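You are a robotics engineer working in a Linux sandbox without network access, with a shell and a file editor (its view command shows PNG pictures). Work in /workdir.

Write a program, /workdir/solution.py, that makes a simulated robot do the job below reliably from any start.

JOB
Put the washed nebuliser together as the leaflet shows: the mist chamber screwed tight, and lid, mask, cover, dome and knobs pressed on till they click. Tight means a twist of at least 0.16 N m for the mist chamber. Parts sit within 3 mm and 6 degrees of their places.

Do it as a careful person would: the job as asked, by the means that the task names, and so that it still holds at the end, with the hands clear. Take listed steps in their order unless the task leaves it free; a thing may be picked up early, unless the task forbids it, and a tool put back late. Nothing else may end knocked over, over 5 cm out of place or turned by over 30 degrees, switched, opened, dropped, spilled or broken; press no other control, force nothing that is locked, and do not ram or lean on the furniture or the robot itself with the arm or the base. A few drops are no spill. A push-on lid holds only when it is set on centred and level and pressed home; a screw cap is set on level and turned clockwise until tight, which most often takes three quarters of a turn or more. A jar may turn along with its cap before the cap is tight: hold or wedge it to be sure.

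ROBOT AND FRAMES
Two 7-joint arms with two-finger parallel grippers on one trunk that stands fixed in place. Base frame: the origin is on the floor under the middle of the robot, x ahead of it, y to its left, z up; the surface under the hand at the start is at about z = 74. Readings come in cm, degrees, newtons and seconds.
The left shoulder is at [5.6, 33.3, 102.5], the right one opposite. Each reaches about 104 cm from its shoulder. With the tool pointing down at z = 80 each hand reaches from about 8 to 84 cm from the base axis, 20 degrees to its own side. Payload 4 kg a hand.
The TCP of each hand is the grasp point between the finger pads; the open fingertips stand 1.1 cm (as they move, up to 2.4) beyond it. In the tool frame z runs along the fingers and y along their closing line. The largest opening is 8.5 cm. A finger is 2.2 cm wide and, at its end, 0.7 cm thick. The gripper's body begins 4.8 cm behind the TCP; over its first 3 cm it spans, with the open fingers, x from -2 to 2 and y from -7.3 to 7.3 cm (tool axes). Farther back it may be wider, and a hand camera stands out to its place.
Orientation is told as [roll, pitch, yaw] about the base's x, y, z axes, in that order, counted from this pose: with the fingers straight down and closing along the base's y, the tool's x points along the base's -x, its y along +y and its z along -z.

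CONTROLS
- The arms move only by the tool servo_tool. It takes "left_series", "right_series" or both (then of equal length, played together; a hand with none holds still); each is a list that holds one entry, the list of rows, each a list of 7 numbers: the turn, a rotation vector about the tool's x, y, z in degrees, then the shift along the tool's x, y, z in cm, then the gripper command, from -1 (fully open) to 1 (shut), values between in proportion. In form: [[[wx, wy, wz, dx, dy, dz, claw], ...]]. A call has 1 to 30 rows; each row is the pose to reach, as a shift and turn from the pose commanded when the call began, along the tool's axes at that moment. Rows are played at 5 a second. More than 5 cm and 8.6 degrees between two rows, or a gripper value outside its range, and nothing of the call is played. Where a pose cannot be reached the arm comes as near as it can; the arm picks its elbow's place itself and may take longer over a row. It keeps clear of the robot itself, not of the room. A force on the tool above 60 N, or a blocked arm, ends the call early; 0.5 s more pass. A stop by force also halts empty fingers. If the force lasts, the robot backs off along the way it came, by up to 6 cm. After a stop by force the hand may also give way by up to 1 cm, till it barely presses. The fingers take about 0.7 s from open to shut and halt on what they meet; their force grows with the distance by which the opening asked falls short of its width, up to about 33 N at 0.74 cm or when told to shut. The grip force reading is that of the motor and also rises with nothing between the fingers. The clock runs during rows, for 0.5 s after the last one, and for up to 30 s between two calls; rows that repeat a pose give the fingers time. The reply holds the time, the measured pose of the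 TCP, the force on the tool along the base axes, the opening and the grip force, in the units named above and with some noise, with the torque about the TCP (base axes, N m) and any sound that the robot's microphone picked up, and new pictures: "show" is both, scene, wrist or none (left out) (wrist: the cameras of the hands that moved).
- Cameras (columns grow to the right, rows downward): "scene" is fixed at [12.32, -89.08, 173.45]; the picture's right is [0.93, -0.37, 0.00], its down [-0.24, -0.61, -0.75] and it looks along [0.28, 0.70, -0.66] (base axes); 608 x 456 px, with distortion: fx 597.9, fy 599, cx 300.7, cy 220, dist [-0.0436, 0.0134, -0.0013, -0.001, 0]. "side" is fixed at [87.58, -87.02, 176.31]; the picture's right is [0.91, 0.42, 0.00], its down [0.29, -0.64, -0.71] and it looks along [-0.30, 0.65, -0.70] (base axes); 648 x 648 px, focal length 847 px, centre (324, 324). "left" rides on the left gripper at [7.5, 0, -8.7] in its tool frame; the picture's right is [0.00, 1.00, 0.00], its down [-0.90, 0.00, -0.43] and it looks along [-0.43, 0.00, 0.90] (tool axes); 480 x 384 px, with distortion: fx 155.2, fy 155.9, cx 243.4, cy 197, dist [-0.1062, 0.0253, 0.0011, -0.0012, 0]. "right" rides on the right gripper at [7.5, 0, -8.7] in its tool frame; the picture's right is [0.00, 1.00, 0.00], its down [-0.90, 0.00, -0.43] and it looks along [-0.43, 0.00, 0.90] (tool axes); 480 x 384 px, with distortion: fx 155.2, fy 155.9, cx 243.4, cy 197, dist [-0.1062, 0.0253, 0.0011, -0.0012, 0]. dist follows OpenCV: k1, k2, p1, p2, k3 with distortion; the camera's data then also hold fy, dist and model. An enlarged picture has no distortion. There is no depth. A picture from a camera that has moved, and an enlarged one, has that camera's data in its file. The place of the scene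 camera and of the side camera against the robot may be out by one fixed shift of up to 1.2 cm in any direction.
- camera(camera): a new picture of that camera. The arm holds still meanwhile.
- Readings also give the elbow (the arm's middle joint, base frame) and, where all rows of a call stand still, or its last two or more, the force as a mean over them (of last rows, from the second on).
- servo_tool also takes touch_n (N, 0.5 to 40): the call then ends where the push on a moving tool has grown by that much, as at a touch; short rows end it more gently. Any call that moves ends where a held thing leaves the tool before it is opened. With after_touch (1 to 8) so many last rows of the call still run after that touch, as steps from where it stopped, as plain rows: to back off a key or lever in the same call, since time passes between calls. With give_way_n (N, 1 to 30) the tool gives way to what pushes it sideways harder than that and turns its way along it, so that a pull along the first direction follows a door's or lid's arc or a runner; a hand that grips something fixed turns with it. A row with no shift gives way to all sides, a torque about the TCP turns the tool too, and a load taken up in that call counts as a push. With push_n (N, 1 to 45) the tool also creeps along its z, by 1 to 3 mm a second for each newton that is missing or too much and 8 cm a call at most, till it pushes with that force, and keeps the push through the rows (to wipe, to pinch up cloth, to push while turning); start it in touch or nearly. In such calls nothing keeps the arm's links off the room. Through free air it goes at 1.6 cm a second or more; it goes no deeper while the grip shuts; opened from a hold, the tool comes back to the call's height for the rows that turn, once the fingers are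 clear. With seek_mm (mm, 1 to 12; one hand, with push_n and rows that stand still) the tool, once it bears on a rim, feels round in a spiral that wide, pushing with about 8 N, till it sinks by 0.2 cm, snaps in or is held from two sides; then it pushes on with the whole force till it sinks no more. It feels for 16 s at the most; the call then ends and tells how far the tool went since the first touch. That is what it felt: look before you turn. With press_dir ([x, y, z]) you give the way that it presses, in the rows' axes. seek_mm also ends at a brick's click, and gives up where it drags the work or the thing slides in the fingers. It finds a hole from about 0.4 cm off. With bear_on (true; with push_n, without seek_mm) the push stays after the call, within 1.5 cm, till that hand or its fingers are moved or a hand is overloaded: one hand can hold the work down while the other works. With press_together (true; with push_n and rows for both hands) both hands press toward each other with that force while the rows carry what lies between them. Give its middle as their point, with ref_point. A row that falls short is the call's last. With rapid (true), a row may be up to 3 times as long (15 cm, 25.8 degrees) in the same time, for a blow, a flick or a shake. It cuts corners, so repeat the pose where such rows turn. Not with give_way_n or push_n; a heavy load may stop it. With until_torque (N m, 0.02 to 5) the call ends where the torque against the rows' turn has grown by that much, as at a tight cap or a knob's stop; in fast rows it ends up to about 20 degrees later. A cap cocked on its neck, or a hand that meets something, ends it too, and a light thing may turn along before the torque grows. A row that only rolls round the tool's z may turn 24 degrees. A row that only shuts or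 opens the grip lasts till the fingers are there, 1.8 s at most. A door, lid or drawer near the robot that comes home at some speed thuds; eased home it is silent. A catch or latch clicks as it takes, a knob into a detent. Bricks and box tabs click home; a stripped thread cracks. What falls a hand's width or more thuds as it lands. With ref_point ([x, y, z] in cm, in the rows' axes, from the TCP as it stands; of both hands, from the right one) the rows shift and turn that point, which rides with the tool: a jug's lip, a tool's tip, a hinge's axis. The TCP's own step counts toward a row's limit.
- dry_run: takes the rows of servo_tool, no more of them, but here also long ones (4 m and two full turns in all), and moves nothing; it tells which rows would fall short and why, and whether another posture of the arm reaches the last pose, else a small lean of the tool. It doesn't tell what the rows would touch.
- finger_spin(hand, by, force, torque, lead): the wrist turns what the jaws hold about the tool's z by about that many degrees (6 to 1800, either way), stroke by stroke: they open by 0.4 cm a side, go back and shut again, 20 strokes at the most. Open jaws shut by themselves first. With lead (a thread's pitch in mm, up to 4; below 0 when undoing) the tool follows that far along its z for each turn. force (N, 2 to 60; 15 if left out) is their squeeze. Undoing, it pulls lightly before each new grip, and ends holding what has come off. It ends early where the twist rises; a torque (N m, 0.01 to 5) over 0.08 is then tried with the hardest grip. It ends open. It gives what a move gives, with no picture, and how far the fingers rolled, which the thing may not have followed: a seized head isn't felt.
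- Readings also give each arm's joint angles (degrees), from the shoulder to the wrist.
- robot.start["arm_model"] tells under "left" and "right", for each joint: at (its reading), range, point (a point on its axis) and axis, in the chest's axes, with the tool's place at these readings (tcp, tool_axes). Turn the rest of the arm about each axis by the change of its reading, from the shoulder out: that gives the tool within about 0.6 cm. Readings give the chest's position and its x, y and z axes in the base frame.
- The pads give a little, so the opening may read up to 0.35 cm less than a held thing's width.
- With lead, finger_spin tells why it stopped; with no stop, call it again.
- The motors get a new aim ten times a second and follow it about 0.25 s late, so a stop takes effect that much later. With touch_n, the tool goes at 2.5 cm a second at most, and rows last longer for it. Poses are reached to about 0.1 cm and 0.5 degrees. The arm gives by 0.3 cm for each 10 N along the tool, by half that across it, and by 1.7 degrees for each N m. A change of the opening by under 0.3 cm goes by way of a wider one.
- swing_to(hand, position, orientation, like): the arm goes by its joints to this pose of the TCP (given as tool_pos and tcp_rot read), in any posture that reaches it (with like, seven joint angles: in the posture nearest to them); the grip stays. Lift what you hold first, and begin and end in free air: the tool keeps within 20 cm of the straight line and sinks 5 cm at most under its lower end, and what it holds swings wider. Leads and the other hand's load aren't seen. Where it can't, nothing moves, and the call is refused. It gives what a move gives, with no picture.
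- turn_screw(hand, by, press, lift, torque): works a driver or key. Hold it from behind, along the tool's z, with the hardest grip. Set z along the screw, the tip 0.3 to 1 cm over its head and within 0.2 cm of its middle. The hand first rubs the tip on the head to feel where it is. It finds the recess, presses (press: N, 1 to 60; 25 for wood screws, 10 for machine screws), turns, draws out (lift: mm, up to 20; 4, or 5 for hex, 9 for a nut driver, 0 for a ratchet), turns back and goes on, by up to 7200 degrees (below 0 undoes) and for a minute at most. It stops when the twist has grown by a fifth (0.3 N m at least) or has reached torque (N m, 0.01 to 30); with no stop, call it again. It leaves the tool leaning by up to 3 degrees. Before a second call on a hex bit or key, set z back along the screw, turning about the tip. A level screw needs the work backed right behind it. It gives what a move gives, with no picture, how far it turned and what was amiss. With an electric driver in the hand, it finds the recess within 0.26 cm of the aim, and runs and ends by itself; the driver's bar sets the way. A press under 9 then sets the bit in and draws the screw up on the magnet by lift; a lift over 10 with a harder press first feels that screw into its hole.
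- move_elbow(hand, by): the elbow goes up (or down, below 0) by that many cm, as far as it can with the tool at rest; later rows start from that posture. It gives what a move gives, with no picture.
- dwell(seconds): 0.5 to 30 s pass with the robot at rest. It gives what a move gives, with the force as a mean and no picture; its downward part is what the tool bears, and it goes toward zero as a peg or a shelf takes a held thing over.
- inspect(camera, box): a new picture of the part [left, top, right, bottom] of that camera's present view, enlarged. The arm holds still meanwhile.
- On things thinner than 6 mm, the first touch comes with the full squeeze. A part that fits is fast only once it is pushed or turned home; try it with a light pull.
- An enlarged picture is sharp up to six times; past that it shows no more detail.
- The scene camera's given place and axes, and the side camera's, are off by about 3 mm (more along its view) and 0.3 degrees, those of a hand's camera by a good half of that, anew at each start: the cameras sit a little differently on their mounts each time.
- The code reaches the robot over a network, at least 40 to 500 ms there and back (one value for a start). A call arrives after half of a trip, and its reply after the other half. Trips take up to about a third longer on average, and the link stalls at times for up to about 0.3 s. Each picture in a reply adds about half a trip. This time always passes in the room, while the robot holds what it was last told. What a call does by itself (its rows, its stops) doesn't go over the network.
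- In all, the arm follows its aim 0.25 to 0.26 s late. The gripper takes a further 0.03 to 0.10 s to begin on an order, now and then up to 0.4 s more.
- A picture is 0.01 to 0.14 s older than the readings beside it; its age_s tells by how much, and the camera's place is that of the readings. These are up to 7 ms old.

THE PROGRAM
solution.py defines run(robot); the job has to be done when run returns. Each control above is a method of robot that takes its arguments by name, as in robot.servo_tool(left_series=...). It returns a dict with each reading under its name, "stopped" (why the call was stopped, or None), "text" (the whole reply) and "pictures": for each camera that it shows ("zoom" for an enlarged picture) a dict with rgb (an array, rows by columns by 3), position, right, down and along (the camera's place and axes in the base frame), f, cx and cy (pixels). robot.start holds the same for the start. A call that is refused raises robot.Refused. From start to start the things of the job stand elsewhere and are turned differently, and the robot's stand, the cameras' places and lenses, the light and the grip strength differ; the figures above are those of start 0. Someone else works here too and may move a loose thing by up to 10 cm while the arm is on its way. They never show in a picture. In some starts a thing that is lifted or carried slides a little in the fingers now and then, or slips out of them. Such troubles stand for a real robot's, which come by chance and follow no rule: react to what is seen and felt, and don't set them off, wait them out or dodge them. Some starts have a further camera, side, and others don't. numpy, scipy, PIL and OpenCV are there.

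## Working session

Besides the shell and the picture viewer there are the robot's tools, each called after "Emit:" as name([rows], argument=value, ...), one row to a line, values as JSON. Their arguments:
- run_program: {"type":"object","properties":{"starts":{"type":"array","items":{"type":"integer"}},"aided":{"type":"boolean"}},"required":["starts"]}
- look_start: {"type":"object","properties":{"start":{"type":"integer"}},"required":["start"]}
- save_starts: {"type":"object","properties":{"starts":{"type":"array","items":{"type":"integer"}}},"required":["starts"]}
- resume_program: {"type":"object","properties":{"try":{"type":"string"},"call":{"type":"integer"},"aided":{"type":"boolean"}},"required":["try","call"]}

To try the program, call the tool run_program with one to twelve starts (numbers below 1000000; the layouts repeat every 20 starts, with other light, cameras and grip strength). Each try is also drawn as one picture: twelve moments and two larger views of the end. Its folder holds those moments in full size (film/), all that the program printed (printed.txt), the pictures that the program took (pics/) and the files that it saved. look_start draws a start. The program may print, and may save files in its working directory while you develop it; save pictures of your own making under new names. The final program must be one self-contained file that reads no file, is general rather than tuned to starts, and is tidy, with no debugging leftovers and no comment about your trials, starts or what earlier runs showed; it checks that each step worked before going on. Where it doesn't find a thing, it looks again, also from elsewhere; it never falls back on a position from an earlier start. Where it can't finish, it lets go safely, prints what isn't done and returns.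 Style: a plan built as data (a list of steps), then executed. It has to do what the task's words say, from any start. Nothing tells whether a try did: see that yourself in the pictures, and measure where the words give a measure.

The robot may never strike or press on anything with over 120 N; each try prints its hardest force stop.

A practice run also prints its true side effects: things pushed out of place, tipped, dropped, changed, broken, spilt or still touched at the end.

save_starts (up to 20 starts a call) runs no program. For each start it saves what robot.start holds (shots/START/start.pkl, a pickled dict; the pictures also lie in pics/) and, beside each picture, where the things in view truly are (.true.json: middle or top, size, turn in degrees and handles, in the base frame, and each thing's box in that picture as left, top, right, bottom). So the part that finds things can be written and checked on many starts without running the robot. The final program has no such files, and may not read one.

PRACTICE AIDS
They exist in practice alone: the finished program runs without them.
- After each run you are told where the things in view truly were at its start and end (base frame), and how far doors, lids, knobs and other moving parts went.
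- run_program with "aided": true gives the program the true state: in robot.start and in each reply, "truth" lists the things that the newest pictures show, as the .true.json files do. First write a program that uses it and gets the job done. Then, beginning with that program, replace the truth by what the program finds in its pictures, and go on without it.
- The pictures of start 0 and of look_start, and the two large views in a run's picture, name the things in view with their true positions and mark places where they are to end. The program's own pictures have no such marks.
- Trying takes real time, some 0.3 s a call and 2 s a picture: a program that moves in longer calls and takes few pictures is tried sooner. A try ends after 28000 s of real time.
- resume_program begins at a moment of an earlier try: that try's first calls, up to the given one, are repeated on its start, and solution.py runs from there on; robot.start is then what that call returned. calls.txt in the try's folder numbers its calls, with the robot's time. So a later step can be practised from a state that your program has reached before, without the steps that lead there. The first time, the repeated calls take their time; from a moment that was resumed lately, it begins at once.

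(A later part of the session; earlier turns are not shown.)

View /workdir/v/a.png

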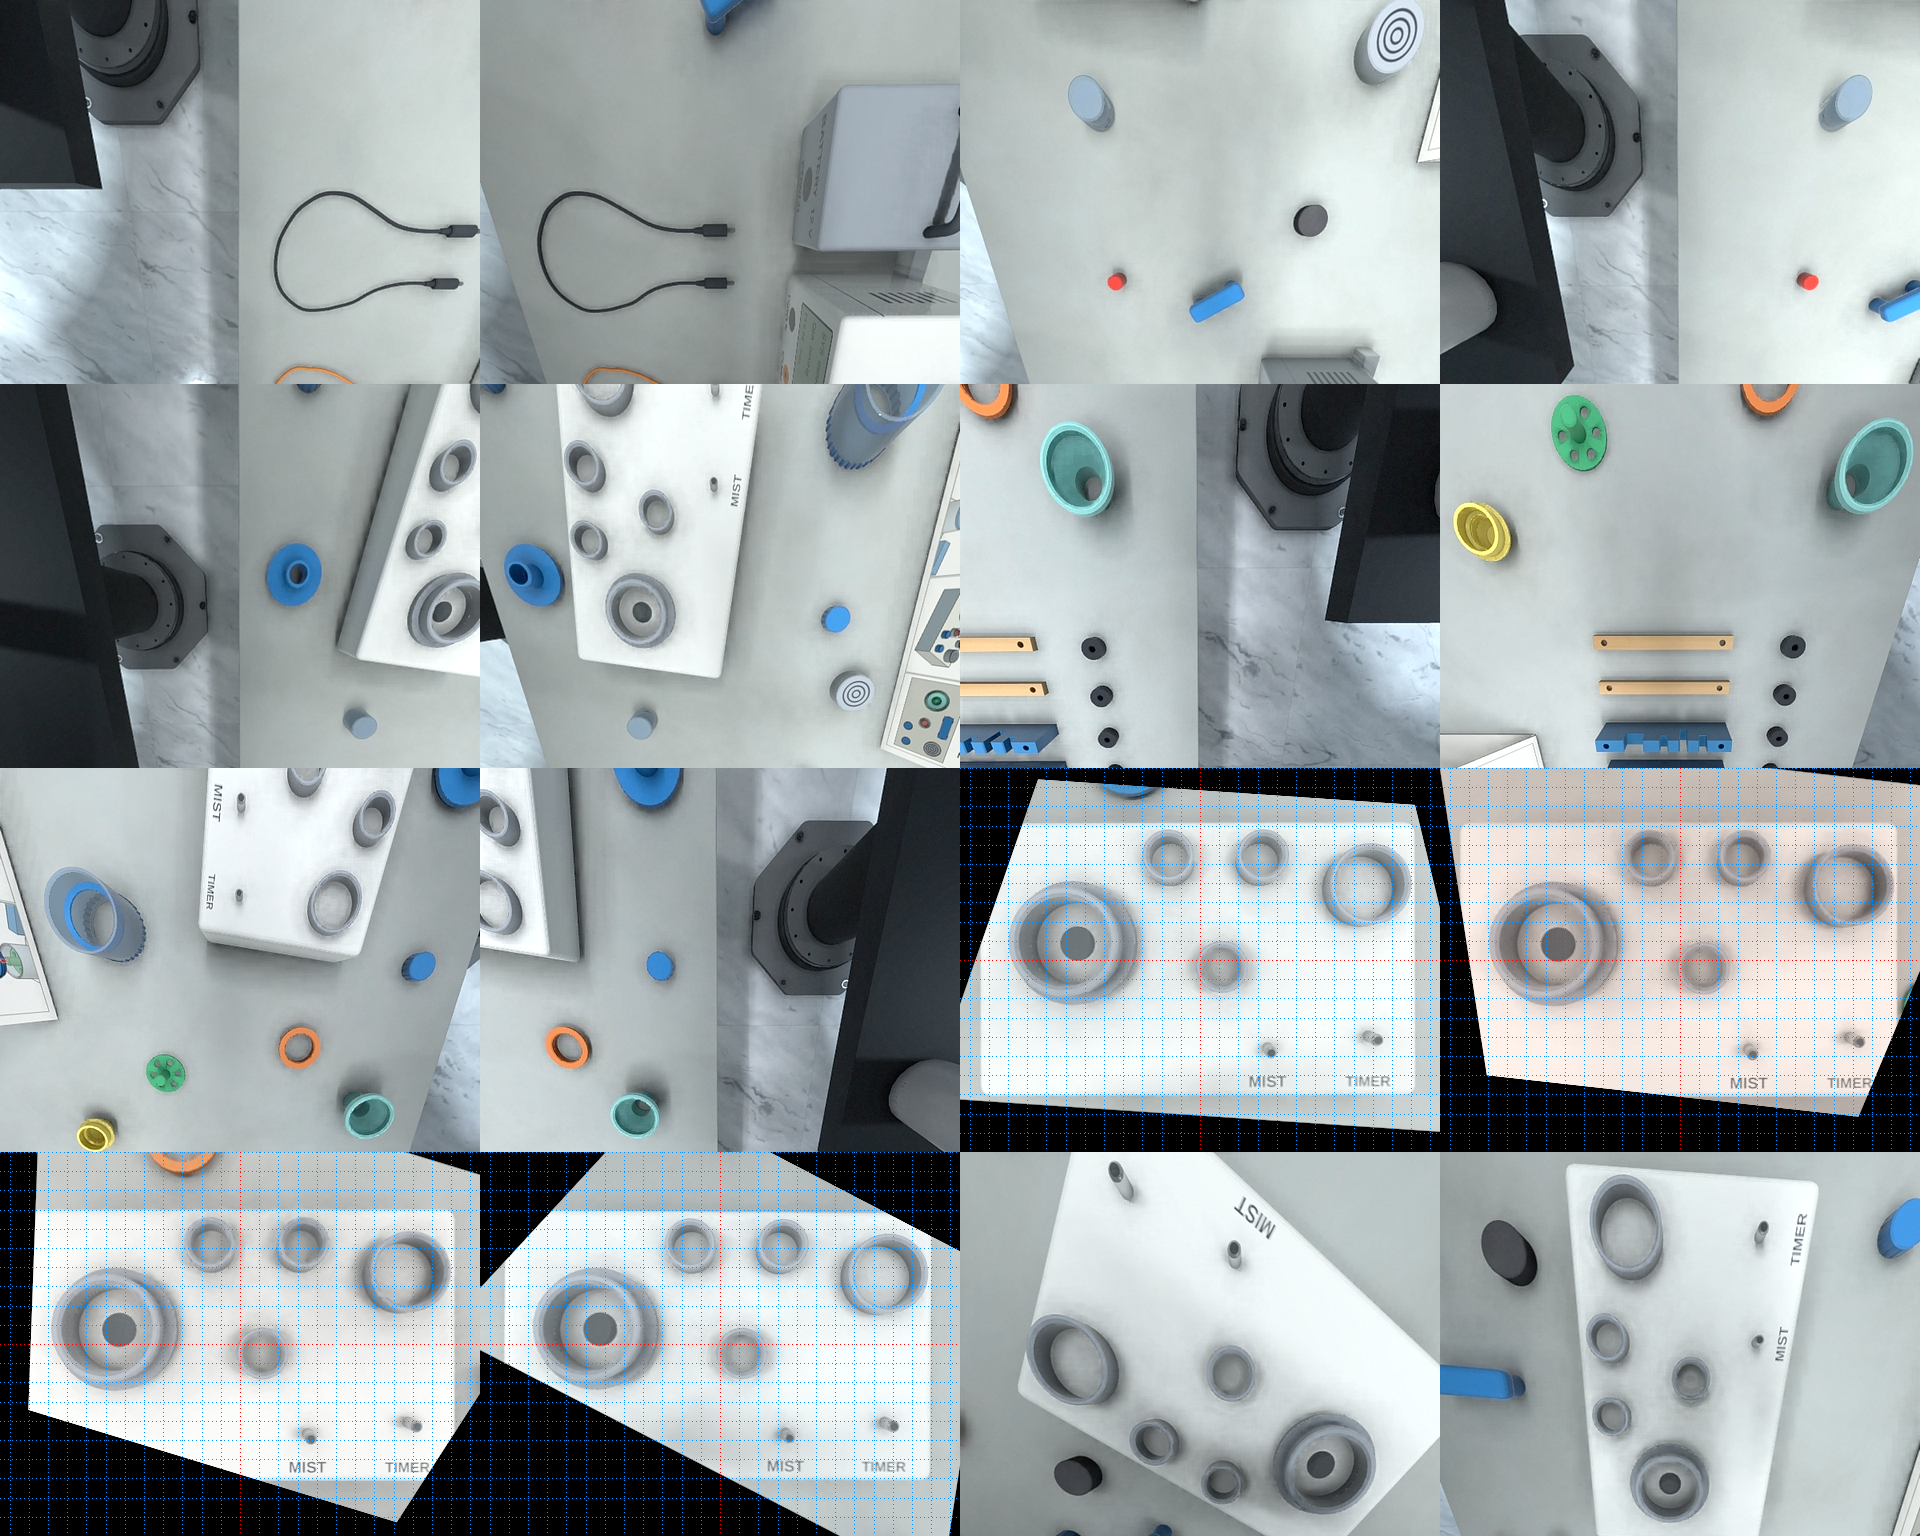

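Emit:
run_program(starts=[21,22,23,24,25,27,28,29,31,32,33,35], aided=true)

```text
start 21: the program ran to its end; ended at 54 s after 36 calls; force stops 0; side effects: none; picture: runs/011_start21/film.png
truly, at the start (base frame, cm): nebuliser unit middle [43.9, -2.8, 78.6], turned -90.0 degrees; tank seal middle [57.6, 10.4, 74.7], turned 89.0 degrees; solution cup middle [40.3, 35.6, 75.8], turned -35.0 degrees; splash guard middle [38.7, 15.6, 75.6], turned -119.0 degrees; air duct middle [30.5, -38.2, 76.0], turned 179.0 degrees; air filter middle [40.5, -30.5, 75.0], turned -140.0 degrees; water float middle [28.8, -24.6, 75.2], turned -69.0 degrees; mist chamber middle [25.4, 28.1, 77.7], turned -144.0 degrees; chamber lid middle [47.4, 25.0, 75.7], turned 18.0 degrees; round face mask middle [27.3, 1.3, 76.7], turned 67.0 degrees; filter cover middle [47.9, -32.7, 75.2], turned 33.0 degrees; float dome middle [40.3, -20.9, 75.7], turned -177.0 degrees; control knob middle [56.1, -0.3, 74.9], turned 76.0 degrees; control knob middle [58.0, -7.8, 74.9], turned -46.0 degrees; battery pack middle [60.0, -52.0, 80.8], turned -90.0 degrees; nebuliser leaflet middle [73.5, 1.7, 87.3], turned -94.0 degrees
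truly, at the end (base frame, cm): nebuliser unit middle [43.9, -2.8, 78.6], turned -90.0 degrees; tank seal middle [57.6, 10.4, 74.7], turned 89.0 degrees; solution cup middle [40.3, 35.6, 75.8], turned -35.0 degrees; splash guard middle [38.7, 15.6, 75.6], turned -119.0 degrees; air duct middle [30.5, -38.2, 76.0], turned 179.0 degrees; air filter middle [40.5, -30.5, 75.0], turned -140.0 degrees; water float middle [28.8, -24.6, 75.2], turned -69.0 degrees; mist chamber middle [25.4, 28.1, 77.7], turned -144.0 degrees; chamber lid middle [47.4, 25.0, 75.7], turned 18.0 degrees; round face mask middle [27.3, 1.3, 76.7], turned 67.0 degrees; filter cover middle [47.9, -32.7, 75.2], turned 33.0 degrees; float dome middle [40.3, -20.9, 75.7], turned -177.0 degrees; control knob middle [56.1, -0.3, 74.9], turned 76.0 degrees; control knob middle [58.0, -7.8, 74.9], turned -46.0 degrees; thumb nut middle [31.5, 50.0, 74.8], turned 90.0 degrees; thumb nut middle [31.5, 44.0, 74.8], turned 90.0 degrees
right [-0.07 -0.1  -0.04] [22.8, 26.9, -19.1, 107.0, 11.5, 47.9, 0.7] [44. 47. 12.]
left [-0.18  0.11  0.04] [38.3, 29.1, -4.2, 100.5, 2.3, 50.4, 9.9] [48. 51. 12.]

start 22: the program ran to its end; ended at 57 s after 36 calls; force stops 0; side effects: none; picture: runs/011_start22/film.png
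truly, at the start (base frame, cm): nebuliser unit middle [55.1, 0.4, 78.6], turned -80.0 degrees; tank seal middle [42.3, 19.6, 74.7], turned 32.0 degrees; solution cup middle [35.2, 9.1, 75.8], turned 21.0 degrees; splash guard middle [50.5, 31.1, 75.6], turned 21.0 degrees; air duct middle [69.1, 12.4, 76.0], turned 84.0 degrees; air filter middle [37.1, -24.0, 75.0], turned 25.0 degrees; water float middle [47.4, -25.4, 75.2], turned 108.0 degrees; mist chamber middle [52.3, 42.0, 77.7], turned -152.0 degrees; chamber lid middle [52.8, 18.8, 75.7], turned 141.0 degrees; round face mask middle [40.8, 30.8, 76.7], turned 97.0 degrees; filter cover middle [72.9, -23.4, 75.2], turned 167.0 degrees; float dome middle [47.5, -20.8, 75.7], turned -85.0 degrees; control knob middle [53.0, -22.1, 74.9], turned 141.0 degrees; control knob middle [41.4, 2.6, 74.9], turned 83.0 degrees; thumb nut middle [41.5, 49.0, 74.8], turned 90.0 degrees; clamp bar middle [57.0, 48.5, 74.6], turned -90.0 degrees
truly, at the end (base frame, cm): nebuliser unit middle [55.1, 0.4, 78.6], turned -80.0 degrees; tank seal middle [42.3, 19.6, 74.7], turned 32.0 degrees; solution cup middle [35.2, 9.1, 75.8], turned 21.0 degrees; splash guard middle [50.5, 31.1, 75.6], turned 21.0 degrees; air duct middle [69.1, 12.4, 76.0], turned 84.0 degrees; air filter middle [37.1, -24.0, 75.0], turned 25.0 degrees; water float middle [47.4, -25.4, 75.2], turned 108.0 degrees; mist chamber middle [52.3, 42.0, 77.7], turned -152.0 degrees; chamber lid middle [52.8, 18.8, 75.7], turned 141.0 degrees; round face mask middle [40.8, 30.8, 76.7], turned 97.0 degrees; filter cover middle [72.9, -23.4, 75.2], turned 167.0 degrees; float dome middle [47.5, -20.8, 75.7], turned -85.0 degrees; control knob middle [53.0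, -22.1, 74.9], turned 141.0 degrees; control knob middle [41.4, 2.6, 74.9], turned 83.0 degrees; thumb nut middle [41.5, 49.0, 74.8], turned 90.0 degrees; thumb nut middle [41.5, 55.0, 74.8], turned 90.0 degrees
truly, parts that move: monitor switch turns from -10 (shut) to 10 (open) degrees: -10 at the start, -10 to -10 on the way, -10 at the end
right [-0.04  0.03  0.05] [25.6, 38.0, -11.9, 84.7, 8.8, 58.3, 4.3] [55. 58. 12.]
left [-0.23  0.03 -0.06] [28.8, 36.8, -5.9, 86.2, 4.5, 57.3, 7.6] [54. 57. 11.]

start 23: the program ran to its end; ended at 55 s after 36 calls; force stops 0; side effects: none; picture: runs/011_start23/film.png
truly, at the start (base frame, cm): nebuliser unit middle [48.8, -6.3, 78.6], turned -95.0 degrees; tank seal middle [32.7, -16.7, 74.7], turned 11.0 degrees; solution cup middle [40.7, 15.4, 75.8], turned -89.0 degrees; splash guard middle [59.2, 23.1, 75.6], turned -107.0 degrees; air duct middle [32.7, 4.2, 76.0], turned 112.0 degrees; air filter middle [62.3, -18.2, 75.0], turned -135.0 degrees; water float middle [35.8, -25.8, 75.2], turned 72.0 degrees; mist chamber middle [62.9, 9.5, 77.7], turned -82.0 degrees; chamber lid middle [48.9, 15.3, 75.7], turned -154.0 degrees; round face mask middle [49.1, 26.3, 76.7], turned 11.0 degrees; filter cover middle [42.6, -32.3, 75.2], turned 23.0 degrees; float dome middle [55.0, -23.0, 75.7], turned 104.0 degrees; control knob middle [61.1, -9.0, 74.9], turned -49.0 degrees; control knob middle [32.8, -39.1, 74.9], turned -13.0 degrees; thumb nut middle [36.5, 39.0, 74.8], turned 90.0 degrees; clamp bar middle [52.0, 38.5, 74.6], turned -90.0 degrees
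truly, at the end (base frame, cm): nebuliser unit middle [48.8, -6.3, 78.6], turned -95.0 degrees; tank seal middle [32.7, -16.7, 74.7], turned 11.0 degrees; solution cup middle [40.7, 15.4, 75.8], turned -89.0 degrees; splash guard middle [59.2, 23.1, 75.6], turned -107.0 degrees; air duct middle [32.7, 4.2, 76.0], turned 112.0 degrees; air filter middle [62.3, -18.2, 75.0], turned -135.0 degrees; water float middle [35.8, -25.8, 75.2], turned 72.0 degrees; mist chamber middle [62.9, 9.5, 77.7], turned -82.0 degrees; chamber lid middle [48.9, 15.3, 75.7], turned -154.0 degrees; round face mask middle [49.1, 26.3, 76.7], turned 11.0 degrees; filter cover middle [42.6, -32.3, 75.2], turned 23.0 degrees; float dome middle [55.0, -23.0, 75.7], turned 104.0 degrees; control knob middle [61.1, -9.0, 74.9], turned -49.0 degrees; control knob middle [32.8, -39.1, 74.9], turned -13.0 degrees; thumb nut middle [36.5, 45.0, 74.8], turned 90.0 degrees; thumb nut middle [36.5, 51.0, 74.8], turned 90.0 degrees
right [-0.04 -0.07  0.19] [16.8, 28.6, -18.5, 103.2, 11.1, 50.1, 1.4] [46. 49. 12.]
left [ 0.08 -0.04  0.43] [36.1, 35.7, -7.7, 87.5, 5.1, 57.0, 7.5] [53. 56. 11.]

start 24: the program ran to its end; ended at 61 s after 36 calls; force stops 0; side effects: none; picture: runs/011_start24/film.png
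truly, at the start (base frame, cm): nebuliser unit middle [54.0, -2.0, 78.6], turned -90.0 degrees; tank seal middle [48.4, 31.2, 74.7], turned 180.0 degrees; solution cup middle [40.8, -2.8, 75.8], turned 39.0 degrees; splash guard middle [66.3, 27.4, 75.6], turned 46.0 degrees; air duct middle [37.6, -12.6, 76.0], turned 133.0 degrees; air filter middle [50.5, -19.8, 75.0], turned -161.0 degrees; water float middle [48.5, -24.8, 75.2], turned -149.0 degrees; mist chamber middle [67.7, 17.7, 77.7], turned -127.0 degrees; chamber lid middle [67.7, -12.3, 75.7], turned -60.0 degrees; round face mask middle [45.0, 15.5, 76.7], turned 74.0 degrees; filter cover middle [58.0, -32.6, 75.2], turned -28.0 degrees; float dome middle [58.1, -21.3, 75.7], turned -55.0 degrees; control knob middle [35.1, -25.6, 74.9], turned -11.0 degrees; control knob middle [34.2, -2.4, 74.9], turned -119.0 degrees; nebuliser leaflet middle [84.5, 5.5, 87.3], turned -91.0 degrees; clamp bar middle [57.0, 43.5, 74.6], turned -90.0 degrees
truly, at the end (base frame, cm): nebuliser unit middle [54.0, -2.0, 78.6], turned -90.0 degrees; tank seal middle [48.4, 31.2, 74.7], turned 180.0 degrees; solution cup middle [40.8, -2.8, 75.8], turned 39.0 degrees; splash guard middle [66.3, 27.4, 75.6], turned 46.0 degrees; air duct middle [37.6, -12.6, 76.0], turned 133.0 degrees; air filter middle [50.5, -19.8, 75.0], turned -161.0 degrees; water float middle [48.5, -24.8, 75.2], turned -149.0 degrees; mist chamber middle [67.7, 17.7, 77.7], turned -127.0 degrees; chamber lid middle [67.7, -12.3, 75.7], turned -60.0 degrees; round face mask middle [45.0, 15.5, 76.7], turned 74.0 degrees; filter cover middle [58.0, -32.6, 75.2], turned -28.0 degrees; float dome middle [58.1, -21.3, 75.7], turned -55.0 degrees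; control knob middle [35.1, -25.6, 74.9], turned -11.0 degrees; control knob middle [34.2, -2.4, 74.9], turned -119.0 degrees; thumb nut middle [41.5, 50.0, 74.8], turned 90.0 degrees; thumb nut middle [41.5, 44.0, 74.8], turned 90.0 degrees
right [ 0.01 -0.13 -0.05] [20.2, 36.1, -17.6, 89.7, 12.6, 56.2, 1.2] [53. 55. 12.]
left [-0.06  0.17 -0.04] [30.4, 37.4, -6.7, 85.1, 4.7, 57.7, 7.8] [55. 58. 11.]

start 25: the program ran to its end; ended at 67 s after 36 calls; force stops 0; side effects: none; picture: runs/011_start25/film.png
truly, at the start (base frame, cm): nebuliser unit middle [57.6, -6.0, 78.6], turned 88.0 degrees; tank seal middle [65.1, 13.8, 74.7], turned 55.0 degrees; solution cup middle [38.7, 25.5, 75.8], turned 156.0 degrees; splash guard middle [40.1, 17.6, 75.6], turned 13.0 degrees; air duct middle [56.9, -36.5, 76.0], turned 94.0 degrees; air filter middle [55.8, -26.5, 75.0], turned 4.0 degrees; water float middle [43.4, -14.5, 75.2], turned -27.0 degrees; mist chamber middle [59.2, 27.9, 77.7], turned -54.0 degrees; chamber lid middle [48.0, 16.4, 75.7], turned 90.0 degrees; round face mask middle [38.3, 6.8, 76.7], turned -37.0 degrees; filter cover middle [47.8, -26.3, 75.2], turned -113.0 degrees; float dome middle [65.0, -43.7, 75.7], turned -143.0 degrees; control knob middle [42.4, -3.3, 74.9], turned -167.0 degrees; control knob middle [39.9, -20.0, 74.9], turned 39.0 degrees; thumb nut middle [36.5, 39.0, 74.8], turned 90.0 degrees; clamp bar middle [52.0, 38.5, 74.6], turned -90.0 degrees
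truly, at the end (base frame, cm): nebuliser unit middle [57.6, -6.0, 78.6], turned 88.0 degrees; tank seal middle [65.1, 13.8, 74.7], turned 55.0 degrees; solution cup middle [38.7, 25.5, 75.8], turned 156.0 degrees; splash guard middle [40.1, 17.6, 75.6], turned 13.0 degrees; air duct middle [56.9, -36.5, 76.0], turned 94.0 degrees; air filter middle [55.8, -26.5, 75.0], turned 4.0 degrees; water float middle [43.4, -14.5, 75.2], turned -27.0 degrees; mist chamber middle [59.2, 27.9, 77.7], turned -54.0 degrees; chamber lid middle [48.0, 16.4, 75.7], turned 90.0 degrees; round face mask middle [38.3, 6.8, 76.7], turned -37.0 degrees; filter cover middle [47.8, -26.3, 75.2], turned -113.0 degrees; float dome middle [65.0, -43.7, 75.7], turned -143.0 degrees; control knob middle [42.4, -3.3, 74.9], turned -167.0 degrees; control knob middle [39.9, -20.0, 74.9], turned 39.0 degrees; thumb nut middle [36.5, 51.0, 74.8], turned 90.0 degrees; thumb nut middle [36.5, 45.0, 74.8], turned 90.0 degrees
right [ 0.09 -0.08 -0.14] [16.0, 37.3, -16.1, 87.3, 11.5, 56.9, 2.4] [54. 56. 11.]
left [ 0.11 -0.03  0.04] [33.7, 43.7, -3.2, 72.0, 2.1, 64.2, 10.3] [60. 64. 11.]

start 27: the program ran to its end; ended at 65 s after 36 calls; force stops 0; side effects: none; picture: runs/011_start27/film.png
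truly, at the start (base frame, cm): nebuliser unit middle [54.2, -10.1, 78.6], turned -115.0 degrees; tank seal middle [31.8, 22.9, 74.7], turned -89.0 degrees; solution cup middle [41.7, 14.7, 75.8], turned 166.0 degrees; splash guard middle [36.5, -11.0, 75.6], turned 11.0 degrees; air duct middle [35.5, -34.9, 76.0], turned -112.0 degrees; air filter middle [47.5, -60.5, 75.0], turned 130.0 degrees; water float middle [38.4, -16.9, 75.2], turned 178.0 degrees; mist chamber middle [60.4, 15.2, 77.7], turned -124.0 degrees; chamber lid middle [35.7, 3.0, 75.7], turned 58.0 degrees; round face mask middle [50.8, 13.2, 76.7], turned 118.0 degrees; filter cover middle [56.8, -48.9, 75.2], turned 86.0 degrees; float dome middle [43.4, -44.5, 75.7], turned 141.0 degrees; control knob middle [29.5, -13.2, 74.9], turned 165.0 degrees; control knob middle [55.9, -40.4, 74.9], turned -161.0 degrees; clamp bar middle [52.0, 28.5, 74.6], turned -90.0 degrees; thumb nut middle [36.5, 29.0, 74.8], turned 90.0 degrees
truly, at the end (base frame, cm): nebuliser unit middle [54.2, -10.1, 78.6], turned -115.0 degrees; tank seal middle [31.8, 22.9, 74.7], turned -89.0 degrees; solution cup middle [41.7, 14.7, 75.8], turned 166.0 degrees; splash guard middle [36.5, -11.0, 75.6], turned 11.0 degrees; air duct middle [35.5, -34.9, 76.0], turned -112.0 degrees; air filter middle [47.5, -60.5, 75.0], turned 130.0 degrees; water float middle [38.4, -16.9, 75.2], turned 178.0 degrees; mist chamber middle [60.4, 15.2, 77.7], turned -124.0 degrees; chamber lid middle [35.7, 3.0, 75.7], turned 58.0 degrees; round face mask middle [50.8, 13.2, 76.7], turned 118.0 degrees; filter cover middle [56.8, -48.9, 75.2], turned 86.0 degrees; float dome middle [43.4, -44.5, 75.7], turned 141.0 degrees;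 control knob middle [29.5, -13.2, 74.9], turned 165.0 degrees; control knob middle [55.9, -40.4, 74.9], turned -161.0 degrees; thumb nut middle [36.5, 47.0, 74.8], turned 90.0 degrees; thumb nut middle [36.5, 41.0, 74.8], turned 90.0 degrees
right [-0.01 -0.14 -0.04] [12.3, 31.8, -16.5, 97.7, 10.8, 52.1, 2.2] [49. 52. 12.]
left [ 0.03  0.02 -0.57] [35.6, 44.2, -9.0, 72.9, 6.9, 63.1, 6.5] [60. 64. 11.]

start 28: the program ran to its end; ended at 57 s after 36 calls; force stops 0; side effects: none; picture: runs/011_start28/film.png
truly, at the start (base frame, cm): nebuliser unit middle [47.7, -4.3, 78.6], turned -92.0 degrees; tank seal middle [50.1, 19.6, 74.7], turned -94.0 degrees; solution cup middle [60.5, 34.2, 75.8], turned 24.0 degrees; splash guard middle [32.4, 3.2, 75.6], turned -40.0 degrees; air duct middle [43.7, -33.4, 76.0], turned -174.0 degrees; air filter middle [34.6, -9.8, 75.0], turned -139.0 degrees; water float middle [56.6, -18.8, 75.2], turned -4.0 degrees; mist chamber middle [37.0, 32.8, 77.7], turned -116.0 degrees; chamber lid middle [59.7, 18.6, 75.7], turned 12.0 degrees; round face mask middle [46.1, 30.1, 76.7], turned -166.0 degrees; filter cover middle [53.7, -26.3, 75.2], turned -40.0 degrees; float dome middle [60.2, -11.4, 75.7], turned -86.0 degrees; control knob middle [39.7, -28.0, 74.9], turned 4.0 degrees; control knob middle [39.0, -21.9, 74.9], turned -140.0 degrees; clamp bar middle [47.0, 43.5, 74.6], turned -90.0 degrees; nebuliser leaflet middle [75.6, -12.9, 87.3], turned -92.0 degrees
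truly, at the end (base frame, cm): nebuliser unit middle [47.7, -4.3, 78.6], turned -92.0 degrees; tank seal middle [50.1, 19.6, 74.7], turned -94.0 degrees; solution cup middle [60.5, 34.2, 75.8], turned 24.0 degrees; splash guard middle [32.4, 3.2, 75.6], turned -40.0 degrees; air duct middle [43.7, -33.4, 76.0], turned -174.0 degrees; air filter middle [34.6, -9.8, 75.0], turned -139.0 degrees; water float middle [56.6, -18.8, 75.2], turned -4.0 degrees; mist chamber middle [37.0, 32.8, 77.7], turned -116.0 degrees; chamber lid middle [59.7, 18.6, 75.7], turned 12.0 degrees; round face mask middle [46.1, 30.1, 76.7], turned -166.0 degrees; filter cover middle [53.7, -26.3, 75.2], turned -40.0 degrees; float dome middle [60.2, -11.4, 75.7], turned -86.0 degrees; control knob middle [39.7, -28.0, 74.9], turned 4.0 degrees; control knob middle [39.0, -21.9, 74.9], turned -140.0 degrees; thumb nut middle [31.5, 50.0, 74.8], turned 90.0 degrees; thumb nut middle [31.5, 44.0, 74.8], turned 90.0 degrees
right [0.05 0.07 0.03] [19.7, 29.1, -18.7, 102.8, 12.1, 49.9, 0.5] [46. 49. 12.]
left [ 0.13 -0.05  0.16] [34.6, 33.5, -8.5, 92.2, 5.5, 54.5, 7.3] [51. 54. 11.]

start 29: the program ran to its end; ended at 65 s after 36 calls; force stops 0; side effects: none; picture: runs/011_start29/film.png
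truly, at the start (base frame, cm): nebuliser unit middle [48.9, -5.4, 78.6], turned -92.0 degrees; tank seal middle [41.3, 17.2, 74.7], turned 39.0 degrees; solution cup middle [51.0, 23.1, 75.8], turned 88.0 degrees; splash guard middle [57.2, 13.6, 75.6], turned 134.0 degrees; air duct middle [71.3, -36.4, 76.0], turned -109.0 degrees; air filter middle [41.0, -27.4, 75.0], turned -47.0 degrees; water float middle [48.9, -24.0, 75.2], turned 94.0 degrees; mist chamber middle [65.1, -1.1, 77.7], turned -135.0 degrees; chamber lid middle [60.7, 28.7, 75.7], turned -21.0 degrees; round face mask middle [31.9, 3.0, 76.7], turned 19.0 degrees; filter cover middle [65.3, -11.6, 75.2], turned 89.0 degrees; float dome middle [58.6, -21.5, 75.7], turned -177.0 degrees; control knob middle [62.7, -36.7, 74.9], turned 17.0 degrees; control knob middle [48.1, -32.5, 74.9], turned 174.0 degrees; nebuliser leaflet middle [80.9, 4.4, 87.3], turned -90.0 degrees; battery pack middle [65.0, -52.0, 80.8], turned -90.0 degrees
truly, at the end (base frame, cm): nebuliser unit middle [48.9, -5.4, 78.6], turned -92.0 degrees; tank seal middle [41.3, 17.2, 74.7], turned 39.0 degrees; solution cup middle [51.0, 23.1, 75.8], turned 88.0 degrees; splash guard middle [57.2, 13.6, 75.6], turned 134.0 degrees; air duct middle [71.3, -36.4, 76.0], turned -109.0 degrees; air filter middle [41.0, -27.4, 75.0], turned -47.0 degrees; water float middle [48.9, -24.0, 75.2], turned 94.0 degrees; mist chamber middle [65.1, -1.1, 77.7], turned -135.0 degrees; chamber lid middle [60.7, 28.7, 75.7], turned -21.0 degrees; round face mask middle [31.9, 3.0, 76.7], turned 19.0 degrees; filter cover middle [65.3, -11.6, 75.2], turned 89.0 degrees; float dome middle [58.6, -21.5, 75.7], turned -177.0 degrees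; control knob middle [62.7, -36.7, 74.9], turned 17.0 degrees; control knob middle [48.1, -32.5, 74.9], turned 174.0 degrees; thumb nut middle [36.5, 50.0, 74.8], turned 90.0 degrees; thumb nut middle [36.5, 44.0, 74.8], turned 90.0 degrees
right [-0.05 -0.07 -0.11] [17.9, 29.6, -18.6, 102.1, 11.7, 50.1, 1.0] [47. 49. 12.]
left [ 0.3   0.09 -0.01] [34.9, 35.8, -7.9, 88.2, 5.3, 56.3, 7.5] [53. 56. 12.]

start 31: the program ran to its end; ended at 55 s after 36 calls; force stops 0; side effects: none; picture: runs/011_start31/film.png
truly, at the start (base frame, cm): nebuliser unit middle [58.7, -11.4, 78.6], turned -21.0 degrees; tank seal middle [61.5, 28.6, 74.7], turned 92.0 degrees; solution cup middle [38.9, -11.1, 75.8], turned -48.0 degrees; splash guard middle [52.1, 8.4, 75.6], turned 153.0 degrees; air duct middle [63.5, -46.6, 76.0], turned -30.0 degrees; air filter middle [66.5, -35.1, 75.0], turned -135.0 degrees; water float middle [39.1, -20.1, 75.2], turned -155.0 degrees; mist chamber middle [44.0, 18.2, 77.7], turned 102.0 degrees; chamber lid middle [62.8, 10.8, 75.7], turned -141.0 degrees; round face mask middle [37.5, 26.3, 76.7], turned 178.0 degrees; filter cover middle [47.4, -34.2, 75.2], turned -109.0 degrees; float dome middle [37.6, -31.4, 75.7], turned -156.0 degrees; control knob middle [54.1, -27.7, 74.9], turned -65.0 degrees; control knob middle [37.0, -39.2, 74.9], turned 131.0 degrees; clamp bar middle [57.0, 33.5, 74.6], turned -90.0 degrees; thumb nut middle [41.5, 34.0, 74.8], turned 90.0 degrees
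truly, at the end (base frame, cm): nebuliser unit middle [58.7, -11.4, 78.6], turned -21.0 degrees; tank seal middle [61.5, 28.6, 74.7], turned 92.0 degrees; solution cup middle [38.9, -11.1, 75.8], turned -48.0 degrees; splash guard middle [52.1, 8.4, 75.6], turned 153.0 degrees; air duct middle [63.5, -46.6, 76.0], turned -30.0 degrees; air filter middle [66.5, -35.1, 75.0], turned -135.0 degrees; water float middle [39.1, -20.1, 75.2], turned -155.0 degrees; mist chamber middle [44.0, 18.2, 77.7], turned 102.0 degrees; chamber lid middle [62.8, 10.8, 75.7], turned -141.0 degrees; round face mask middle [37.5, 26.3, 76.7], turned 178.0 degrees; filter cover middle [47.4, -34.2, 75.2], turned -109.0 degrees; float dome middle [37.6, -31.4, 75.7], turned -156.0 degrees; control knob middle [54.1, -27.7, 74.9], turned -65.0 degrees; control knob middle [37.0, -39.2, 74.9], turned 131.0 degrees; thumb nut middle [41.5, 46.0, 74.8], turned 90.0 degrees; thumb nut middle [41.5, 52.0, 74.8], turned 90.0 degrees
right [ 0.16 -0.14 -0.01] [10.7, 35.9, -15.7, 89.7, 11.3, 56.0, 2.5] [52. 55. 12.]
left [ 0.21 -0.21 -0.29] [31.7, 51.5, -16.7, 58.6, 13.8, 71.7, 3.3] [64. 70. 11.]

start 32: the program ran to its end; ended at 72 s after 36 calls; force stops 0; side effects: none; picture: runs/011_start32/film.png
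truly, at the start (base frame, cm): nebuliser unit middle [44.0, -12.0, 78.6], turned -90.0 degrees; tank seal middle [57.8, 2.8, 74.7], turned -58.0 degrees; solution cup middle [28.0, 2.5, 75.8], turned -89.0 degrees; splash guard middle [27.2, -6.6, 75.6], turned 1.0 degrees; air duct middle [46.6, -48.9, 76.0], turned 149.0 degrees; air filter middle [31.2, -28.9, 75.0], turned 10.0 degrees; water float middle [44.9, -34.3, 75.2], turned -27.0 degrees; mist chamber middle [60.8, 19.7, 77.7], turned 169.0 degrees; chamber lid middle [50.6, 11.6, 75.7], turned 108.0 degrees; round face mask middle [40.5, 20.1, 76.7], turned -171.0 degrees; filter cover middle [57.6, -13.7, 75.2], turned -27.0 degrees; float dome middle [31.1, -20.0, 75.7], turned 148.0 degrees; control knob middle [44.8, -41.0, 74.9], turned 149.0 degrees; control knob middle [59.1, -20.7, 74.9], turned -101.0 degrees; battery pack middle [60.0, -62.0, 80.8], turned -90.0 degrees; black plug middle [44.6, -66.0, 74.7], turned -90.0 degrees
truly, at the end (base frame, cm): nebuliser unit middle [44.0, -12.0, 78.6], turned -90.0 degrees; tank seal middle [57.8, 2.8, 74.7], turned -58.0 degrees; solution cup middle [28.0, 2.5, 75.8], turned -89.0 degrees; splash guard middle [27.2, -6.6, 75.6], turned 1.0 degrees; air duct middle [46.6, -48.9, 76.0], turned 149.0 degrees; air filter middle [31.2, -28.9, 75.0], turned 10.0 degrees; water float middle [44.9, -34.3, 75.2], turned -27.0 degrees; mist chamber middle [60.8, 19.7, 77.7], turned 169.0 degrees; chamber lid middle [50.6, 11.6, 75.7], turned 108.0 degrees; round face mask middle [40.5, 20.1, 76.7], turned -171.0 degrees; filter cover middle [57.6, -13.7, 75.2], turned -27.0 degrees; float dome middle [31.1, -20.0, 75.7], turned 148.0 degrees; control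 knob middle [44.8, -41.0, 74.9], turned 149.0 degrees; control knob middle [59.1, -20.7, 74.9], turned -101.0 degrees; thumb nut middle [31.5, 46.0, 74.8], turned 90.0 degrees; thumb nut middle [31.5, 52.0, 74.8], turned 90.0 degrees
right [-0.02 -0.04  0.21] [11.4, 21.3, -19.5, 115.7, 9.7, 44.6, 2.3] [40. 43. 12.]
left [-0.12 -0.02  0.4 ] [41.8, 36.9, -10.6, 85.6, 7.5, 58.2, 5.4] [54. 57. 12.]

start 33: the program ran to its end; ended at 64 s after 36 calls; force stops 0; side effects: none; picture: runs/011_start33/film.png
truly, at the start (base frame, cm): nebuliser unit middle [47.9, 0.7, 78.6], turned -92.0 degrees; tank seal middle [57.9, 22.5, 74.7], turned 95.0 degrees; solution cup middle [64.7, 37.6, 75.8], turned 9.0 degrees; splash guard middle [41.0, -16.6, 75.6], turned 140.0 degrees; air duct middle [63.4, 5.0, 76.0], turned -93.0 degrees; air filter middle [48.6, -16.5, 75.0], turned -55.0 degrees; water float middle [58.9, -10.0, 75.2], turned 137.0 degrees; mist chamber middle [30.6, 26.1, 77.7], turned -160.0 degrees; chamber lid middle [49.6, 40.0, 75.7], turned -155.0 degrees; round face mask middle [47.3, 19.6, 76.7], turned -55.0 degrees; filter cover middle [39.6, -29.6, 75.2], turned -107.0 degrees; float dome middle [61.0, -27.1, 75.7], turned 41.0 degrees; control knob middle [36.4, 6.5, 74.9], turned 45.0 degrees; control knob middle [63.6, -5.6, 74.9], turned 161.0 degrees; nebuliser leaflet middle [79.4, 7.3, 87.3], turned -96.0 degrees; battery pack middle [65.0, -47.0, 80.8], turned -90.0 degrees
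truly, at the end (base frame, cm): nebuliser unit middle [47.9, 0.7, 78.6], turned -92.0 degrees; tank seal middle [57.9, 22.5, 74.7], turned 95.0 degrees; solution cup middle [64.7, 37.6, 75.8], turned 9.0 degrees; splash guard middle [41.0, -16.6, 75.6], turned 140.0 degrees; air duct middle [63.4, 5.0, 76.0], turned -93.0 degrees; air filter middle [48.6, -16.5, 75.0], turned -55.0 degrees; water float middle [58.9, -10.0, 75.2], turned 137.0 degrees; mist chamber middle [30.6, 26.1, 77.7], turned -160.0 degrees; chamber lid middle [49.6, 40.0, 75.7], turned -155.0 degrees; round face mask middle [47.3, 19.6, 76.7], turned -55.0 degrees; filter cover middle [39.6, -29.6, 75.2], turned -107.0 degrees; float dome middle [61.0, -27.1, 75.7], turned 41.0 degrees; control knob middle [36.4, 6.5, 74.9], turned 45.0 degrees; control knob middle [63.6, -5.6, 74.9], turned 161.0 degrees; thumb nut middle [36.5, 49.0, 74.8], turned 90.0 degrees; thumb nut middle [36.5, 55.0, 74.8], turned 90.0 degrees
truly, parts that move: monitor switch turns from -10 (shut) to 10 (open) degrees: -10 at the start, -10 to -10 on the way, -10 at the end
right [-0.14  0.07 -0.02] [29.2, 31.8, -12.1, 96.7, 8.0, 52.4, 4.2] [49. 52. 12.]
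left [-0.19  0.11 -0.16] [30.1, 30.3, -8.2, 99.1, 5.3, 50.9, 7.2] [49. 51. 12.]

start 35: the program ran to its end; ended at 57 s after 36 calls; force stops 0; side effects: none; picture: runs/011_start35/film.png
truly, at the start (base frame, cm): nebuliser unit middle [51.4, -8.4, 78.6], turned 91.0 degrees; tank seal middle [35.3, 10.2, 74.7], turned 93.0 degrees; solution cup middle [50.0, 12.2, 75.8], turned 135.0 degrees; splash guard middle [64.1, 26.0, 75.6], turned 134.0 degrees; air duct middle [58.0, -35.9, 76.0], turned -70.0 degrees; air filter middle [48.6, -41.1, 75.0], turned -86.0 degrees; water float middle [62.7, -27.7, 75.2], turned -132.0 degrees; mist chamber middle [45.8, 24.3, 77.7], turned 89.0 degrees; chamber lid middle [72.4, 3.1, 75.7], turned -5.0 degrees; round face mask middle [60.5, 10.2, 76.7], turned 42.0 degrees; filter cover middle [71.8, -21.1, 75.2], turned 110.0 degrees; float dome middle [38.6, -32.2, 75.7], turned 110.0 degrees; control knob middle [34.9, -7.2, 74.9], turned -139.0 degrees; control knob middle [68.4, -36.1, 74.9], turned -100.0 degrees; thumb nut middle [41.5, 34.0, 74.8], turned 90.0 degrees; clamp bar middle [57.0, 33.5, 74.6], turned -90.0 degrees
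truly, at the end (base frame, cm): nebuliser unit middle [51.4, -8.4, 78.6], turned 91.0 degrees; tank seal middle [35.3, 10.2, 74.7], turned 93.0 degrees; solution cup middle [50.0, 12.2, 75.8], turned 135.0 degrees; splash guard middle [64.1, 26.0, 75.6], turned 134.0 degrees; air duct middle [58.0, -35.9, 76.0], turned -70.0 degrees; air filter middle [48.6, -41.1, 75.0], turned -86.0 degrees; water float middle [62.7, -27.7, 75.2], turned -132.0 degrees; mist chamber middle [45.8, 24.3, 77.7], turned 89.0 degrees; chamber lid middle [72.4, 3.1, 75.7], turned -5.0 degrees; round face mask middle [60.5, 10.2, 76.7], turned 42.0 degrees; filter cover middle [71.8, -21.1, 75.2], turned 110.0 degrees; float dome middle [38.6, -32.2, 75.7], turned 110.0 degrees; control knob middle [34.9, -7.2, 74.9], turned -139.0 degrees; control knob middle [68.4, -36.1, 74.9], turned -100.0 degrees; thumb nut middle [41.5, 46.0, 74.8], turned 90.0 degrees; thumb nut middle [41.5, 52.0, 74.8], turned 90.0 degrees
right [ 0.16 -0.01 -0.02] [14.7, 30.3, -17.1, 100.4, 10.8, 51.1, 1.7] [47. 50. 12.]
left [-0.11  0.1   0.13] [36.1, 39.7, -7.9, 80.4, 5.6, 60.1, 7.3] [57. 60. 11.]
```

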